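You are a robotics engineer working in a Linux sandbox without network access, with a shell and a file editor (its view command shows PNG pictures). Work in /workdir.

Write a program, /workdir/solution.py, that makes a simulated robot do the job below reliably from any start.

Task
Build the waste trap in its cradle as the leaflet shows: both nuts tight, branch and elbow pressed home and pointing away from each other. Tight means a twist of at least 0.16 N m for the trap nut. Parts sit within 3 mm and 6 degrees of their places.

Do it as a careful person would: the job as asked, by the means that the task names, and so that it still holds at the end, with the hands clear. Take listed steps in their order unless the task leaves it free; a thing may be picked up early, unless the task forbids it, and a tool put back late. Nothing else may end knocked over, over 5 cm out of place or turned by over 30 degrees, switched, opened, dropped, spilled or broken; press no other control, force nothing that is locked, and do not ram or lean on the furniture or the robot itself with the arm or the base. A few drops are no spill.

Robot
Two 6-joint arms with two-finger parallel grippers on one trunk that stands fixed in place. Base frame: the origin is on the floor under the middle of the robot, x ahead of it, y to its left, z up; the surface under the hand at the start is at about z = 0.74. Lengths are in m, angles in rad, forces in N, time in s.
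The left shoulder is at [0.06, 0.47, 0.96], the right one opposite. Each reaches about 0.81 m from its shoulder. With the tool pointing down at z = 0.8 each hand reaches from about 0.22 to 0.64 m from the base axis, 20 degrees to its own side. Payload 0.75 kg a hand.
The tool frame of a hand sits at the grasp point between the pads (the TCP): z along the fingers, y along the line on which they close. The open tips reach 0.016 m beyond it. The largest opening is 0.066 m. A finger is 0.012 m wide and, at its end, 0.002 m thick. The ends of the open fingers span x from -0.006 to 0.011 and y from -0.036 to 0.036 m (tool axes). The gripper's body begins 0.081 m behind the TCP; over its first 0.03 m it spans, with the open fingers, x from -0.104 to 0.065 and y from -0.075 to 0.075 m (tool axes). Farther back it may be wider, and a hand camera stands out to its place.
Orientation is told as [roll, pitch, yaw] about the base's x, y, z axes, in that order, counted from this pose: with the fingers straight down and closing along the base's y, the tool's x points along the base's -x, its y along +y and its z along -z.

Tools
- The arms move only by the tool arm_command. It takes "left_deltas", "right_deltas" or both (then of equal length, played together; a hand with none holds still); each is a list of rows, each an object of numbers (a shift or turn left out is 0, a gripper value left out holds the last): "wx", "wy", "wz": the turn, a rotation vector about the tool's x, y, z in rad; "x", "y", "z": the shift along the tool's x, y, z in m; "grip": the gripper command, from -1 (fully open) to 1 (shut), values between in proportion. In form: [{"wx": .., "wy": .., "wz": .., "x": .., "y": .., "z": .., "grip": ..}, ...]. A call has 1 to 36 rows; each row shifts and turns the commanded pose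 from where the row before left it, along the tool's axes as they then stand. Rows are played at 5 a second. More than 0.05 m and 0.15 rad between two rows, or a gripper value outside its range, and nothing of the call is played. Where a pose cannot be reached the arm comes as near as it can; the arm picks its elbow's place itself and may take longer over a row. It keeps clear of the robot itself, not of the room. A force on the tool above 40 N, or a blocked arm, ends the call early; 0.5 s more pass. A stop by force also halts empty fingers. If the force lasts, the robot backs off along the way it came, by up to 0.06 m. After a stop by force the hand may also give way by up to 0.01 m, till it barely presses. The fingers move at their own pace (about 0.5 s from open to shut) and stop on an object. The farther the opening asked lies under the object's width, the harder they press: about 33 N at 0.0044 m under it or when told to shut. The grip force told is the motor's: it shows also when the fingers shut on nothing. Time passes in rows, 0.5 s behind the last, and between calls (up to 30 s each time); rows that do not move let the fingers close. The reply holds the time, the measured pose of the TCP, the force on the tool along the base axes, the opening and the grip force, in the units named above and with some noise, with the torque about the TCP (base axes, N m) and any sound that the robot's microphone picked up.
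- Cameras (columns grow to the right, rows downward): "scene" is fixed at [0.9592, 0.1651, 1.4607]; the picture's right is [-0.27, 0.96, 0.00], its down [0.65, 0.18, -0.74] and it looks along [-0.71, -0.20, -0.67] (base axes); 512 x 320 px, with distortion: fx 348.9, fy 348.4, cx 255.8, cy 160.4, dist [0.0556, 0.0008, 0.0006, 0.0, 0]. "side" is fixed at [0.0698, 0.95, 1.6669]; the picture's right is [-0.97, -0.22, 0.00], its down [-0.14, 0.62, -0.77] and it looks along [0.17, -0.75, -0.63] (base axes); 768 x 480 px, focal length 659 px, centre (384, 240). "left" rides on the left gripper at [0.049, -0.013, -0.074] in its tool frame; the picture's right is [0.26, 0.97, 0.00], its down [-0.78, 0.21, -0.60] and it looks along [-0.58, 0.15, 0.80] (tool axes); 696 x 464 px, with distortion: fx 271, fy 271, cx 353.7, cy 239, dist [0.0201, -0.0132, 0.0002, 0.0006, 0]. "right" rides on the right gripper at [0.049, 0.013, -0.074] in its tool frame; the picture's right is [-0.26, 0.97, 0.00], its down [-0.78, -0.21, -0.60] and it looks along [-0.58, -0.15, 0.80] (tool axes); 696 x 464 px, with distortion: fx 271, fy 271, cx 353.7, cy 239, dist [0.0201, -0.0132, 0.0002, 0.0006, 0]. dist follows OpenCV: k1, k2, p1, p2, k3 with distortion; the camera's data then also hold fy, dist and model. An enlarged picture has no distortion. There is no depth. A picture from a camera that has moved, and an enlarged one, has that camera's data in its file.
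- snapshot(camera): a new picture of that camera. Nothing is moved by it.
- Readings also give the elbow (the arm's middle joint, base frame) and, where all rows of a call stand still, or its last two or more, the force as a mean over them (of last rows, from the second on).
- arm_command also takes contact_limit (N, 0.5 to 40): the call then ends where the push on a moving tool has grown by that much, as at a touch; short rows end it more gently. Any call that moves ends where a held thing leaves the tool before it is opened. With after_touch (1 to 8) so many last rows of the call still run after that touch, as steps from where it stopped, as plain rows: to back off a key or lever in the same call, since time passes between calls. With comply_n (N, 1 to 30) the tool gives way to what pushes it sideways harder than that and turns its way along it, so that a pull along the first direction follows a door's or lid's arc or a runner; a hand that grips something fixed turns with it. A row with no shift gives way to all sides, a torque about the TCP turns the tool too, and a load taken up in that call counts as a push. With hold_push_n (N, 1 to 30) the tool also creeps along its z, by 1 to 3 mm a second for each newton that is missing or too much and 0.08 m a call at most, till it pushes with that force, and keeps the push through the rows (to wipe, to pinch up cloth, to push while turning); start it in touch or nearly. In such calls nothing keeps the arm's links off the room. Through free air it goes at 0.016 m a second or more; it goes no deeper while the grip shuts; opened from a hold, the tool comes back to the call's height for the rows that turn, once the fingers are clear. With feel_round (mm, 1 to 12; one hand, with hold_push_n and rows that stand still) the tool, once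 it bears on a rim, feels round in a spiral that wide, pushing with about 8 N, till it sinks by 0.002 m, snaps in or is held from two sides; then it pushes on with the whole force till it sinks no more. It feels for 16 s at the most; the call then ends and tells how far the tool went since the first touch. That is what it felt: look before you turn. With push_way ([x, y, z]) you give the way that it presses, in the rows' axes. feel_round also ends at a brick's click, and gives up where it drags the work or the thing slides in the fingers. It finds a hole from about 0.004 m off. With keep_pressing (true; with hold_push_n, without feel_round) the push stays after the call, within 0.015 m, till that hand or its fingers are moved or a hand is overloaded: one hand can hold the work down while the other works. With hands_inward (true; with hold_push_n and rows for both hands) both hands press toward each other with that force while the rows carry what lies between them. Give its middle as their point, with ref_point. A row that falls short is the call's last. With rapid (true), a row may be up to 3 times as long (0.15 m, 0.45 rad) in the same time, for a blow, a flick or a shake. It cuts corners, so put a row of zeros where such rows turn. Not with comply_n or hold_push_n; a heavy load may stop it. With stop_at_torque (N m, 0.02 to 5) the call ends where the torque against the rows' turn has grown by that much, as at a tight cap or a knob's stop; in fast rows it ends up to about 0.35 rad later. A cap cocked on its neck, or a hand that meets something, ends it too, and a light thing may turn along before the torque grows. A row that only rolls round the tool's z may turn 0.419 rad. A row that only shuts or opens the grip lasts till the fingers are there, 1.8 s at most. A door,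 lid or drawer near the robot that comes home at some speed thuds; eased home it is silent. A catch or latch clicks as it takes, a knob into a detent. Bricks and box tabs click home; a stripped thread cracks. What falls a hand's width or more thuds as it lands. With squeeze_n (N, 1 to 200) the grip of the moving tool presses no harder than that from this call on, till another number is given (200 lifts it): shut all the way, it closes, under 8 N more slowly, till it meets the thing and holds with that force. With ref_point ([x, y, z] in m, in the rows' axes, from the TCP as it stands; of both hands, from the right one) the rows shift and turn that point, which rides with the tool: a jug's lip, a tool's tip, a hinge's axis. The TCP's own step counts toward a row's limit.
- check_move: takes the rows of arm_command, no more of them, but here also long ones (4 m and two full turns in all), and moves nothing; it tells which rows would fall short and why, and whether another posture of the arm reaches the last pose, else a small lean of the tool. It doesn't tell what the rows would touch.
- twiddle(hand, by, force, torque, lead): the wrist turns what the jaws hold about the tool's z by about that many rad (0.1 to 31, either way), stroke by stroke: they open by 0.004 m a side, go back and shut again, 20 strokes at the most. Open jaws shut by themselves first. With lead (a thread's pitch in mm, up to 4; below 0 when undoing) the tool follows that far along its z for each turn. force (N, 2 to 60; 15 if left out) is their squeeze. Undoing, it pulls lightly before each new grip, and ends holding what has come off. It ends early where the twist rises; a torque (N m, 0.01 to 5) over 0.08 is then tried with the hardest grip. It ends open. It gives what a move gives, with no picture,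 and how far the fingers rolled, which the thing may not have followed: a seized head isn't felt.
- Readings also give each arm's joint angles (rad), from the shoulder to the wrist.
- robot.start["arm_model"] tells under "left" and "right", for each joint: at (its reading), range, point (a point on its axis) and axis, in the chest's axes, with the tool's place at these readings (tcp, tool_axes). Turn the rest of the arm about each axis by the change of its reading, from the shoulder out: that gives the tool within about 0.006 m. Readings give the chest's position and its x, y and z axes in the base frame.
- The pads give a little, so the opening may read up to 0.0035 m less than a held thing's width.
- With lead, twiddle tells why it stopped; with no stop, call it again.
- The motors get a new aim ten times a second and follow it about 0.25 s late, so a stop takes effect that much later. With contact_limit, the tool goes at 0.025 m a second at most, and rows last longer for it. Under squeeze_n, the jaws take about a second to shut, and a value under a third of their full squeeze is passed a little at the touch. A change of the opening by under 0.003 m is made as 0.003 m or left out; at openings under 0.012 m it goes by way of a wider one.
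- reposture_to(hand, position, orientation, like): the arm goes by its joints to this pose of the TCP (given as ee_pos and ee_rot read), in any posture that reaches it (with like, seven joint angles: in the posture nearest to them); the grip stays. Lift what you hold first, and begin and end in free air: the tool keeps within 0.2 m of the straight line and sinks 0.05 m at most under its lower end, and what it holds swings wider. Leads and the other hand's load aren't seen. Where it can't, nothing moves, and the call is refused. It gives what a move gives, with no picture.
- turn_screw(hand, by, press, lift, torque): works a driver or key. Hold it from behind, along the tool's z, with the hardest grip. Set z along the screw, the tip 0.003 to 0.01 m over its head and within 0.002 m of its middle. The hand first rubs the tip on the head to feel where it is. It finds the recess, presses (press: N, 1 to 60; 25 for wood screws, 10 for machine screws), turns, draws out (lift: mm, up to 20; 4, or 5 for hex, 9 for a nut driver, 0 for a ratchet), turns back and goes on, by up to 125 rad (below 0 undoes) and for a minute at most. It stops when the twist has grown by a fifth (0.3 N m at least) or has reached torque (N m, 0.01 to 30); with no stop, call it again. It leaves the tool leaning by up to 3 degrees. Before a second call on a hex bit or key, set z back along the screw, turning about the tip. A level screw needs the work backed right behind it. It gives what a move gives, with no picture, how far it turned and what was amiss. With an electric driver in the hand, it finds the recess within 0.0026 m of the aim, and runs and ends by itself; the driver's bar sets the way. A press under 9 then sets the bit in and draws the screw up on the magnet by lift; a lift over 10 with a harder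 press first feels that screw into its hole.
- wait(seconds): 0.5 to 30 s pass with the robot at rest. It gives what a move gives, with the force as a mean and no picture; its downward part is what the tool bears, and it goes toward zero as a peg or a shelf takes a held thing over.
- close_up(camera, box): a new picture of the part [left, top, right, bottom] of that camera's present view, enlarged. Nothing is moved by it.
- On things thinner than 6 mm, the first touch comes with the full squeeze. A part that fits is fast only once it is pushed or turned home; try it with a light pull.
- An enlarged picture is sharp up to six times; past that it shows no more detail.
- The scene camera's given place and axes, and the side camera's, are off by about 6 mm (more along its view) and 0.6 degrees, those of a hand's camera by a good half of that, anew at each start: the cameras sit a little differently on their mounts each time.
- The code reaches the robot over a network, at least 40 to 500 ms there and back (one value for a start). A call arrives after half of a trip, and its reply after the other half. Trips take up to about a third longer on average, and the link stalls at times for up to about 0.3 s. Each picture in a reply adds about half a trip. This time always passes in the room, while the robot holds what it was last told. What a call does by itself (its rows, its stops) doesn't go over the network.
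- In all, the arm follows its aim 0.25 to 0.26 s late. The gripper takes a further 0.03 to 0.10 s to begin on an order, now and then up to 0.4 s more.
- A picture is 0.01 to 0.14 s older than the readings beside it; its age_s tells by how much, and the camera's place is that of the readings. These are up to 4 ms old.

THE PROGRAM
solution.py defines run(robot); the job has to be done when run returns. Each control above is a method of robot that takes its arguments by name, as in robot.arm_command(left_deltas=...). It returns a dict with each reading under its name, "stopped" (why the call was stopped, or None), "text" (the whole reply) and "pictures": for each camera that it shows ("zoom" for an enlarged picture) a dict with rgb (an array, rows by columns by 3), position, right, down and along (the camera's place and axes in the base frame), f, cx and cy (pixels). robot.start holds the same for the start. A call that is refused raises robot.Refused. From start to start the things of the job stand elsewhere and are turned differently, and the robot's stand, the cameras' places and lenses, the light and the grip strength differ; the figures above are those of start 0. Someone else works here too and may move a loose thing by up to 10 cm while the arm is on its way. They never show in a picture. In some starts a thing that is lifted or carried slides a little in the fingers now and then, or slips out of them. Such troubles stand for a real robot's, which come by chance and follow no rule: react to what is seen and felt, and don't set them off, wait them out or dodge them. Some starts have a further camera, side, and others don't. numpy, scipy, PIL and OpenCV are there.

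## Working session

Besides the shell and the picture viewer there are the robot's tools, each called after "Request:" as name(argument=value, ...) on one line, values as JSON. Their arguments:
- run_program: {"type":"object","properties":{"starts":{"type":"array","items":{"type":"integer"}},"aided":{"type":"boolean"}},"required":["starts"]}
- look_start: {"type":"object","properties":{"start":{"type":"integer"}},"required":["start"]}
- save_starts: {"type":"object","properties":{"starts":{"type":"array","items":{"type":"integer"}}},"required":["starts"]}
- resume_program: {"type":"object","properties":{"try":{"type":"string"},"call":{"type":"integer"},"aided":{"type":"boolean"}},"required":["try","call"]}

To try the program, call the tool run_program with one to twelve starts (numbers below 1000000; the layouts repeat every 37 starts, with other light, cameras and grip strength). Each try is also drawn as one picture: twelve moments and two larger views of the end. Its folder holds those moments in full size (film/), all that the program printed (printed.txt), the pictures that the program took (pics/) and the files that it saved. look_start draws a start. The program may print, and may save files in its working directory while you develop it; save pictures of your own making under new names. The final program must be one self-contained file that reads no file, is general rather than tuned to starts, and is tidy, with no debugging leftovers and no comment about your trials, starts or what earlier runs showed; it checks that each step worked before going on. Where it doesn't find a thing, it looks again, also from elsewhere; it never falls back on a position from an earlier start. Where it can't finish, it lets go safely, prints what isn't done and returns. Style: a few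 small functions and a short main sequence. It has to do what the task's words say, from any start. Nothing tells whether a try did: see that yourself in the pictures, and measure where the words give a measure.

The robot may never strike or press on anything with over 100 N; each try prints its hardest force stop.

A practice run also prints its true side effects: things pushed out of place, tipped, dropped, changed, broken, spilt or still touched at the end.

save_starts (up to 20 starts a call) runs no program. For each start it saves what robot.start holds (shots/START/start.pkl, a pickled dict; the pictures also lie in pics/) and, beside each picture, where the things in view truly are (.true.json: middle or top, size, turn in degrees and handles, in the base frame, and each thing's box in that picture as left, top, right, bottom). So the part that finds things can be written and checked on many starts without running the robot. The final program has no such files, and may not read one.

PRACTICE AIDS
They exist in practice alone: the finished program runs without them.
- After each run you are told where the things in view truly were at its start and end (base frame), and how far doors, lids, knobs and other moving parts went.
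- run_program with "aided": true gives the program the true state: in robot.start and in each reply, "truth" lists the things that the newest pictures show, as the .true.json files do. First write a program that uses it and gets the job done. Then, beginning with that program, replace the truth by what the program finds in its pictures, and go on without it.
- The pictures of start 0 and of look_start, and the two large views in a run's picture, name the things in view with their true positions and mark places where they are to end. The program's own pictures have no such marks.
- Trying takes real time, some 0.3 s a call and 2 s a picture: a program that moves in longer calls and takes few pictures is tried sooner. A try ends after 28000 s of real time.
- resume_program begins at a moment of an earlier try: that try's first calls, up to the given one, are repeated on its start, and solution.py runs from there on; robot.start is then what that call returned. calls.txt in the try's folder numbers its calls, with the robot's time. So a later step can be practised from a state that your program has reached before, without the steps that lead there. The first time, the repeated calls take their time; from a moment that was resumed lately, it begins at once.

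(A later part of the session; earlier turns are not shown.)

```bash
cd /workdir; for s in 163 184 149 155 160 148 171; do echo "--- $s"; grep -n -E "TROUBLE|STOP|JUMP|RELAY|put down|ROUTE" runs/050_start$s/log.txt | grep -v "torque grew" | cut -c1-240; done; for d in runs/050_*; do echo $d $(grep -E "== state" $d/log.txt | awk '{print $3}' | tr '\n' ' ') "| lower" $(awk '/^carry/{if(n)printf "%d ",n; n=0} /^lower/{n++} END{print n}' $d/log.txt); done
```

```text
--- 163
285:JUMP [ 0.61 -1.12  1.36  0.13  1.11 -0.67] [ 0.78 -0.69  0.72 -0.26  1.43  1.05] stopped (right hand): the held thing left the tool; the commanded pose is now the measured one
286:TROUBLE washer the right arm is stopped on its way
367:TROUBLE washer it is nowhere to be seen
447:TROUBLE washer it is nowhere to be seen
--- 184
441:JUMP [ 1.08 -0.34  0.56  0.48  1.02 -0.76] [ 1.07 -0.65  0.53  0.43  1.18 -0.67] stopped (right hand): the force on the tool passed its limit at 40 N (the readings are from after the stop); the commanded pose is now the measured one
442:TROUBLE nut the right arm is stopped on its way
446:put down t 718.2 tcp [325.87 -36.6  779.86] lead [ 2. -6. -8. -7. -4.  4.] F [-5.4, -16.5, 6.7] M [-0.29, 0.07, -0.2] gap 0.0537 33.3 
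--- 149
536:STOP stopped in row 6 (left hand): the force on the tool passed its limit at 40 N (the readings are from after the stop); the commanded pose is now the measured one ["left joints allow a turn about the tool's z of: [4.887, -1.047]", 'st
--- 155
672:TROUBLE elbow the trap is not to be seen under it
677:put down t 950.0 tcp [257.86   8.09 798.35] lead [-2.  4. -4. -1. -2. -6.] F [-2.9, -4.6, 8.9] M [-0.22, 0.24, 0.25] gap 0.0462 33.0 
--- 160
295:STOP stopped in row 4 (left hand): the held thing left the tool; the commanded pose is now the measured one ["left joints allow a turn about the tool's z of: [2.269, -3.665]", 'stopped in row 4 (left hand): the held thing left the tool;
296:TROUBLE washer it has slipped out of the fingers
--- 148
285:TROUBLE washer it is pinched too deep to go over the pipe
289:put down t 384.2 tcp [284.1  -46.76 780.14] lead [ 1.  0. -4. -2.  1.  4.] F [0.3, -1.6, 7.1] M [0.02, 0.12, -0.06] gap 0.0028 33.2 
--- 171
200:TROUBLE washer it is pinched too deep to go over the pipe
204:put down t 295.0 tcp [379.45 -12.88 780.29] lead [ 3. -5. -9.  2. -7. -3.] F [-8.3, -9.3, 4.7] M [-0.16, 0.26, 0.21] gap 0.0022 33.9 
runs/050_start148 88 122 156 220 293 406 525 595 649 | lower 5 4 11 5 6 4 6 5
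runs/050_start149 89 121 169 217 265 390 514 598 691 | lower 5 9 10 12 12 5 12 7
runs/050_start151 114 153 186 229 262 449 622 740 830 | lower 7 4 6 4 7 8 7 7
runs/050_start152 90 121 188 258 308 407 536 603 711 | lower 4 20 10 11 4 4 3 6
runs/050_start155 104 146 180 224 253 368 483 547 649 | lower 9 5 8 3 6 7 3 7
runs/050_start160 90 126 179 233 307 419 566 636 718 | lower 6 12 10 4 12 3 6 8
runs/050_start163 97 135 171 225 | lower 6 6 13 0
runs/050_start171 98 140 174 275 309 637 776 872 945 | lower 9 5 7 5 14 8 6 5
runs/050_start178 88 121 159 194 240 345 473 537 593 | lower 4 5 4 9 3 6 3 6
runs/050_start180 124 158 189 267 307 433 547 618 695 | lower 5 3 7 6 5 3 5 7
runs/050_start183 97 128 165 197 227 345 468 532 650 | lower 3 6 4 3 4 9 3 7
runs/050_start184 108 144 177 217 246 375 522 610 682 | lower 5 5 5 3 3 3 6 4
```

View /workdir/runs/050_start163/film.png

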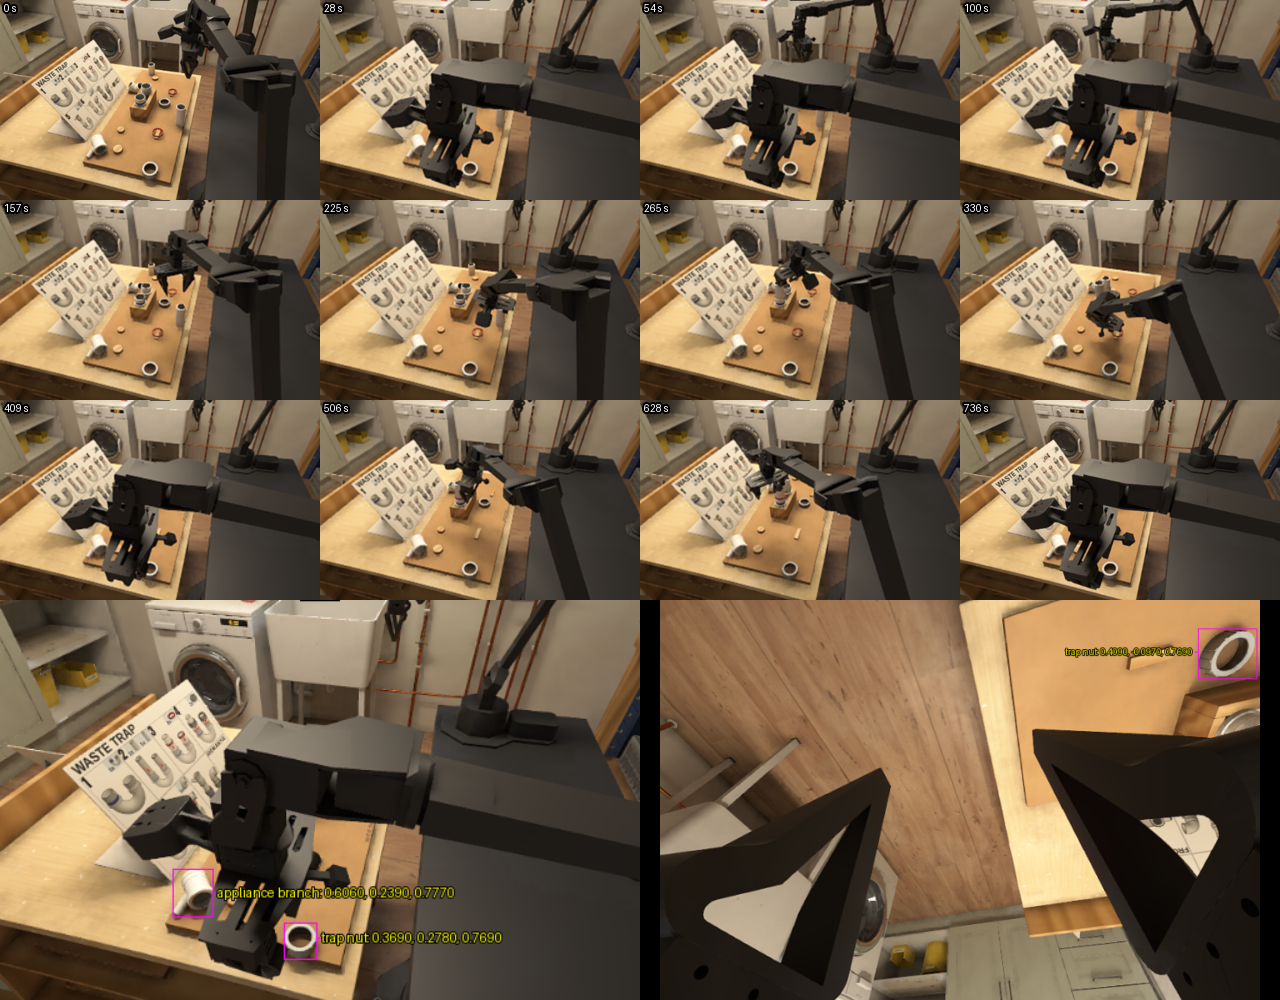

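```bash
cd /workdir; ls; ls src dev | head -150
```

```text
dev
pics
runs
shots
solution.py
src
start0
dev:
an1.py
an2.py
an3.py
an4.py
an5.py
autofit.py
br1.py
br2.py
br3.py
build.sh
ed.py
final.sh
finding_with_comb.py.txt
fitshape.py
g.py
glob0.py
lg.sh
lib0.py
lint.py
low.sh
lowlog.py
lowstat.py
lowstat2.py
lowstat3.py
mark.py
mont.py
nutlog.py
off.py
offplan.py
plot.py
pose2_bend.pkl
pose2_branch.pkl
pose2_elbow.pkl
pose2_nut.pkl
pose2_pipe.pkl
pose2_washer.pkl
pose_branch.pkl
pose_elbow.pkl
rec.py
shp0.py
spig.py
src_044
src_045
src_045pre
src_046
src_050
t_base.py
t_blind.py
t_blind2.py
t_drop.py
t_fing.py
t_flip.py
t_fol.py
t_gut.py
t_gut2.py
t_hard.py
t_id.py
t_leaf.py
t_leaf2.py
t_leaf3.py
t_leaf4.py
t_p.py
t_perch.py
t_pinch.py
t_roll.py
t_route.py
t_steer.py
t_v.py
vis0.py
vw.py
x1.py
x10.py
x11.py
x12.py
x13.py
x14.py
x15.py
x16.py
x17.py
x18.py
x2.py
x3.py
x4.py
x5.py
x6.py
x7.py
x8.py
x9.py
x_grip.py
x_res.py
xlib.py

src:
00_geometry.py
10_shapes.py
20_vision.py
30_kinematics.py
40_arm.py
50_bench.py
60_finding.py
70_planning.py
80_handling.py
90_main.py
```

```bash
cd /workdir; ls runs | grep 050; sed -n 235,330p runs/050_start163/log.txt | cut -c1-260
```

```text
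050_start148
050_start149
050_start151
050_start152
050_start155
050_start160
050_start163
050_start171
050_start178
050_start180
050_start183
050_start184
  base 0.82 [-5.   -1.61  9.57] [-2.72 -1.19]
   # 210 sight
lower [-0.94 -0.04  2.67] [  2. -24. -22.  -2.   5.   2.] tip 0.0
  load 0.66 gap 0.0017 [-0.16  0.12 -0.48] [-0.52 -0.  ]
  base 0.80 [-5.53  0.19  9.17] [-2.77 -0.15]
   # 212 sight
lower [-1.55  1.99  2.87] [  2.   2. -31.  -4.  11.   6.] tip 0.0
  load 0.69 gap 0.0017 [0.13 0.06 0.16] [-0.66 -0.2 ]
  base 0.77 [-4.4  -1.06  6.03] [-2.21 -0.64]
   # 214 sight
lower [ 0.21  1.2  -1.  ] [  3. -28. -12.  -8.   2.   4.] tip 0.6
  load 0.68 gap 0.0017 [0.1  0.06 0.09] [-0.4  -0.11]
  base 0.83 [-4.18 -0.96  5.5 ] [-2.24 -0.66]
   # 216 sight
lower [ 0.37  1.21 -1.11] [  2. -28.  -1.  -8.  -7.   4.] tip 0.9
  load 0.69 gap 0.0017 [0.12 0.02 0.14] [-0.24 -0.33]
  base 0.70 [-4.19 -0.67  5.97] [-2.37 -0.7 ]
   # 218 sight
lower [ 0.55  1.09 -2.94] [ -0. -28.   3.  -9. -13.   3.] tip 1.4
down t 361.3 tcp [507.61  15.63 961.21] lead [ -0. -28.   3.  -9. -13.   3.] F [8.9, -9.1, 4.5] M [0.32, 0.07, 0.02] gap 0.0017 32.7 
clear [-8.03 -6.01 -3.45]
FOLLOW 0.81 [-1.   -0.97 -0.52] [-0.1   0.26  0.19]
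   # 224 follow
SEAT washer 0.88 [-0.61 -1.05] short -1.7 [ 0.27 -0.01] yaw 79.4 share 0.45
   # 225 seat
== state 225 washer
plan washer right cost 4.0 pitch 15 lean 15 [22.2   0.   15.09] 1
relook washer True 0.85 [-0.66  0.66  0.71] [ 391.78 -197.79  771.41]
   # 228 relook
plan washer right cost 4.1 pitch 15 lean 15 [22.2   0.   15.09] 1
plan washer right cost 4.1 pitch 15 lean 15 [22.2   0.   15.09] 1
relook washer True 0.86 [-1.16 -0.14 -0.04] [ 390.62 -197.93  771.38]
   # 231 relook
relook washer True 0.91 [ 0.22 -0.21 -0.06] [ 390.84 -198.15  771.32]
   # 233 relook
relook washer True 0.90 [-0.35  0.53  0.6 ] [ 390.49 -197.62  771.92]
   # 235 relook
  miss [-0.43  0.64 -3.74]
relook washer True 0.89 [ 0.77 -0.2   0.15] [ 391.26 -197.82  772.07]
   # 237 relook
  miss [-1.74 -0.76 -1.97]
relook washer True 0.89 [-0.42 -0.32 -0.43] [ 390.84 -198.14  771.64]
   # 239 relook
  miss [0.47 0.   0.11]
shut t 390.7 tcp [ 411.45 -195.32  788.91] lead [  0. -28.   2.  -1.  -3.  -2.] F [8.7, 4.7, -0.6] M [-0.17, 0.25, 0.1] gap 0.0026 33.3 
DRAW IN [0. 0. 0.] 12 [32.1 32.1 32.1 32.1 32.1 32.1 32.1 32.1 32.1 32.1 32.1 32.1]
  load 0.89 gap 0.0026 [-2.8   0.79  0.28] [-0.04 -0.42]
   # 242 sight
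FREE 2.7365437500824417
carry 0 0.0 1 lean 15 yaw -105
JUMP [ 0.61 -1.12  1.36  0.13  1.11 -0.67] [ 0.78 -0.69  0.72 -0.26  1.43  1.05] stopped (right hand): the held thing left the tool; the commanded pose is now the measured one
TROUBLE washer the right arm is stopped on its way
carry 0 1.09936256890714 1 lean 15 yaw -0
clear [-0.77 -0.73 -2.54]
FOLLOW 0.78 [-1.28 -1.75 -0.59] [-0.17  0.27 -0.02]
   # 252 follow
SEAT washer 0.00 [0. 0.] short -1.0 [0. 0.] yaw 0.0 share 0.36
   # 253 seat
FOLLOW 0.74 [ 0.16 -1.54 -1.01] [-0.43 -0.03 -0.06]
   # 256 follow
SEAT washer 0.06 [2.07 2.83] short 42.7 [-10.19   1.65] yaw -0.1 share 0.95
   # 257 seat
FOLLOW 0.82 [-1.06 -0.26 -1.09] [0.15 0.27 0.08]
   # 260 follow
SEAT washer 0.00 [0. 0.] short -1.0 [0. 0.] yaw 0.0 share 0.36
   # 261 seat
relook nut True 0.76 [ 0.44 -1.   -1.06] [409.97 -97.12 772.94]
   # 264 relook
   # 265 wide
relook nut True 0.77 [-0.96  0.59  1.67] [409.01 -96.52 774.61]
   # 268 relook
   # 269 wide
relook elbow True 0.64 [ 0.06  0.71 -0.25] [ 585.22 -170.37  782.05]
   # 272 relook
   # 273 wide
   # 276 wide
   # 279 wide
   # 282 wide
   # 286 wide
   # 289 wide
   # 292 wide
relook branch True 0.76 [-0.77  2.15 -0.7 ] [608.21 239.91 778.1 ]
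   # 295 relook
   # 296 wide
   # 299 wide
relook nut True 0.75 [-4.05 -0.01  0.47] [370.45 279.48 773.94]
   # 302 relook
   # 303 wide
relook nut True 0.78 [ 0.44 -1.11 -1.3 ] [409.46 -97.63 773.31]
   # 307 relook
   # 308 wide
relook nut True 0.78 [ 0.9   0.98 -0.64] [410.36 -96.65 772.66]
   # 311 relook
   # 312 wide
relook elbow True 0.71 [ 1.59 -0.77  0.31] [ 586.81 -171.14  782.36]
   # 315 relook
```

```bash
cd /workdir; cat src/40_arm.py
```

```text
# ---------------------------------------------------------------- one arm

TICK = 1.6e-3
OPEN = .066
LEAD = np.array([[2, -4, 3, 2, 2, 3], [-2, -40, -9, -2, -6, -3]]) * 1e-3
LEAD_SPREAD = np.array([3, 18, 6, 4, 5, 6]) * 1e-3
FINGER = np.array([(16, 0, 8.5, 2), (-6, -4, 13.5, 9.5), (-48, -24, 26, 22), (-81, -24, 26, 22)]) * MM
HOUSING = [((-35, -75, -135), (35, 75, -81)), ((-108, -25, -150), (-35, 25, -85)),
           ((33, -33, -100), (66, 33, -60)), ((-40, -40, -260), (40, 40, -135))]


def finger_points(gap, heights, spread=0):
    """Points along the edges of both fingers, in the tool frame."""
    low, high, thick = (np.interp(heights, FINGER[::-1, 0], column[::-1]) for column in FINGER.T[1:])
    points = np.vstack([np.c_[x, gap / 2 + y, heights] for x in (low - spread, (low + high) / 2, high + spread)
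                        for y in (0 * thick - spread, thick + spread)])
    return np.array([points, points * [1, -1, 1]])


def box_points(low, high, step=20):
    grid = np.stack(np.meshgrid(*[np.linspace(a, b, (b - a) // step + 2) for a, b in zip(low, high)]), -1)
    return grid[((grid == low) | (grid == high)).any(-1)] * MM


def hand_points(gap):
    fingers = finger_points(gap, np.array([16, 8, 0, -10, -22, -35, -48, -64]) * MM)
    return np.vstack([*fingers, *(box_points(*box) for box in HOUSING)])


class Arm:
    """Moves an arm exactly in spite of its soft joints, and takes pictures with its camera."""

    def __init__(self, robot, name):
        self.robot, self.name = robot, name
        self.kin = Kinematics(robot.start["arm_model"][name], robot.start["chest position"])
        self.note(robot.start)
        picture = robot.start["pictures"][name]
        axes = np.transpose([picture[key] for key in ("right", "down", "along")])
        self.mount = inv(self.kin.tool(self.q)) @ pose(Rotation.from_matrix(axes).as_matrix(), picture["position"])
        self.lens = {key: picture[key] for key in ("f", "cx", "cy", "rgb")}
        self.tint = np.percentile(blueness(picture["rgb"])[picture["rgb"][..., 1] > 50], 20)
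        self.lead, self.bias = LEAD.copy(), np.zeros(6)
        self.aim, self.nudged, self.picked, self.load = self.q, None, None, None

    def note(self, reply):
        self.q = (np.array(reply[self.name + "_joint angles"])[MOVING] - self.kin.zero) * self.kin.sign
        self.gap = reply[self.name + "_finger_gap"]
        self.reply = reply

    @property
    def wrist(self):
        return 1 if self.q[4] >= 0 else -1

    @property
    def tool(self):
        return self.kin.tool(self.q + self.bias)

    def joints(self, T, wrist=None):
        return self.kin.solve(T, wrist or self.wrist)[0] - self.bias

    def leading(self, start, q):
        """The aim that brings the joints from start to q against their friction."""
        return q + self.lead.mean(0) + np.sign(np.round((q - start) / TICK)) * (self.lead[0] - self.lead[1]) / 2

    def course(self, start, q):
        """The joint angles passed in a jump: each joint sticks till its aim leads enough."""
        aims = np.linspace(start, self.leading(start, q), int(np.abs(q - start).max() / .03) + 4)
        return np.clip(start, aims - self.lead[0], aims - self.lead[1])

    def reposture(self, aim):
        """Tells whether the robot takes the arm to an aim by its joints."""
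        T, like = self.kin.tool(aim), np.insert(aim * self.kin.sign + self.kin.zero, 2, 0)
        angles = Rotation.from_matrix((T @ TOOL_DOWN)[:3, :3]).as_euler("xyz")
        try:
            self.note(self.robot.reposture_to(hand=self.name, position=T[:3, 3].tolist(), orientation=angles.tolist(),
                                              like=like.tolist()))
        except self.robot.Refused:
            log('REFUSED', sys.exc_info()[1], self.q, aim)  #D
            return False
        self.aim = self.q if self.reply["stopped"] else aim
        return True

    def jump(self, q):
        """Goes to joint angles by the joints."""
        aim = self.leading(self.q, q)
        if not (self.reposture(aim) or self.play([aim])) or self.reply["stopped"]:
            log('JUMP', self.q, q, self.reply["stopped"])  #D
            raise Trouble(f"the {self.name} arm is stopped on its way")

    def play(self, aims, **options):
        """Commands a series of joint angles. Tells whether all of them were played."""
        steps = []
        for a, b in zip([self.aim, *aims], aims):
            tools = self.kin.tool(np.linspace(a, b, 9))
            count = max(norm(np.diff(tools[:, :3, 3], axis=0), axis=1).max() / .04,
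                        norm(rotvec(inv(tools[:-1]) @ tools[1:]), axis=1).max() / .13)
            steps += list(np.linspace(a, b, int(8 * count) + 2)[1:])
        for first in range(0, len(steps), 36):
            poses = self.kin.tool(np.array([self.aim, *steps[first:first + 36]]))
            rows = [dict(zip(("x", "y", "z", "wx", "wy", "wz"), map(float, [*T[:3, 3], *rotvec(T)])))
                    for T in inv(poses[:-1]) @ poses[1:]]
            self.command(rows, **options)
            self.aim = steps[first + len(rows) - 1]
            if self.reply["stopped"] or "out of reach" in self.reply["text"]:
                log('STOP', self.reply['stopped'], [l for l in self.reply['text'].split('\n') if not l.startswith(('left_', 'right_', 'chest', 't:'))])  #D
                self.relax()
                return False
        return True

    def command(self, rows, **options):
        try:
            self.note(self.robot.arm_command(**{self.name + "_deltas": rows}, **options))
        except self.robot.Refused as refusal:
            raise Trouble(f"the {self.name} arm refuses: {refusal}")

    def relax(self):
        """Aims at where the arm is, which ends any push."""
        reply = self.reply
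        if not self.reposture(self.leading(self.q, self.q)):
            self.aim = self.q
        self.reply = reply

    def push(self, force, rows=12, **options):
        """Pushes straight down with a force."""
        self.command([{}] * rows, hold_push_n=force, push_way=(-self.tool[2, :3]).tolist(), **options)

    def glide(self, path, free=True, **options):
        """Follows joint angles, leading each joint by what friction holds back. Free moves tell how much."""
        before = last = self.q
        lead, way, aims = self.aim - self.q, np.zeros(6, int), []
        for q in np.unwrap([self.q, *path], axis=0)[1:]:
            moves = np.abs(q - last) > .6 * TICK
            way, last = np.where(moves, np.sign(q - last), way), np.where(moves, q, last)
            lead = np.where(way > 0, self.lead[0], np.where(way < 0, self.lead[1], lead))
            aims.append(last + lead)
        done = self.play(aims + aims[-1:], **options)
        if done and free:
            lead, ways = self.aim - self.q, np.array([way > 0, way < 0])
            slid = (self.q - before) * way > 5 * TICK
            self.lead += .7 * (lead - self.lead) * (ways & (slid | ((lead - self.lead) * way > 0)))
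            self.lead = np.clip(self.lead, LEAD - LEAD_SPREAD, LEAD + LEAD_SPREAD)
        return done

    def line(self, T, pace=.012):
        """Joint angles along the straight way to a tool pose."""
        start = self.tool
        way, veer = T[:3, 3] - start[:3, 3], rotvec(T @ inv(start))
        count = int(max(norm(way), .15 * norm(veer)) / pace) + 1
        parts = np.arange(1, count + 1) / count
        turned = turn(veer, parts * norm(veer))[:, :3, :3] @ start[:3, :3]
        return self.joints(pose(turned, start[:3, 3] + parts[:, None] * way))

    def nudge(self, T, point):
        """A small move toward a pose, exact for a point on the load. The sticky shoulder stays still."""
        change, J = T @ inv(self.tool), self.kin.jacobian(self.q + self.bias)
        J[:3] += np.cross(J[3:].T, point - self.tool[:3, 3]).T
        weights = np.array([1, 1, .6, .04, .04, .04])
        miss = np.r_[apply(change, point) - point, rotvec(change)]
        step = np.linalg.lstsq(weights[:, None] * J * [1, 0, 1, 1, 1, 1], weights * miss)[0]
        slack = self.q + self.lead.mean(0)
        aim = step + np.where((np.abs(step) > TICK) & ((self.aim - slack) * step < 0), slack, self.aim)
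        if self.aim is not self.nudged:
            aim[1] = slack[1]
        self.play([aim, aim])
        self.nudged = self.aim

    def grip(self, gap, **options):
        self.command([{"grip": float(np.clip(1 - 2 * gap / OPEN, -1, 1))}, {}], **options)

    def look(self, points=None, margin=.02, box=None):
        """An enlarged picture that shows the points, or else the box or the camera's whole view."""
        whole = np.array(self.lens["rgb"].shape[1::-1], float)
        if points is not None:
            lens = View(self.lens, self.tool @ self.mount)
            pixels, border = lens.project(points).clip(0, whole), margin * lens.scale(np.mean(points, 0))
            size = whole * np.clip(((np.ptp(pixels, axis=0) + 2 * border) / whole).max(), 1 / 6, 1)
            corner = np.clip((pixels.min(0) + pixels.max(0) - size) / 2, 0, whole - size)
            box = (*corner, *(corner + size))
        picture = self.robot.close_up(camera=self.name, box=[int(v) for v in box or (0, 0, *whole)])["pictures"]["zoom"]
        return View(picture, self.tool @ self.mount, self.blind_spots(self.tool, self.gap), self.tint)

    @staticmethod
    def blind_spots(tool, gap):
        return [apply(tool, finger) for finger in finger_points(gap, [.017, -.006, -.048], 1.2 * MM)]

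    def find_fingers(self, views):
        """Corrects the camera's place on the hand from the dark fingers in pictures of equal frame."""
        bright = np.sort([cv2.GaussianBlur(view.rgb.max(2), (0, 0), 1) for view in views], axis=0)[-2]
        dark = bright < .42 * np.percentile(bright, 75)
        depth = ndimage.distance_transform_edt(~dark) - ndimage.distance_transform_edt(dark)
        depth = ndimage.gaussian_filter(depth - .5 * np.sign(depth), 1)
        lines = finger_points(self.gap, np.linspace(.0154, -.006, 8)).reshape(2, 6, 8, 3)
        edges = np.vstack([*lines[:, 0], *lines[:, 5], *lines[:, [2, 2, 2], 0]])
        view = views[0]

        def misfit(offset):
            pixels = view.project(apply(view.at @ inv(self.mount), edges - offset * MM))
            return np.r_[ndimage.map_coordinates(depth, pixels.T[::-1], order=1, mode="nearest"), offset / 4]

        fits = [least_squares(misfit, guess, loss="soft_l1") for guess in 4 * np.r_[np.eye(3), -np.eye(3)]]
        best = min(fits, key=lambda fit: fit.cost)
        self.mount = shift(best.x * MM) @ self.mount
        log('fingers', best.x, best.cost)  #D
```

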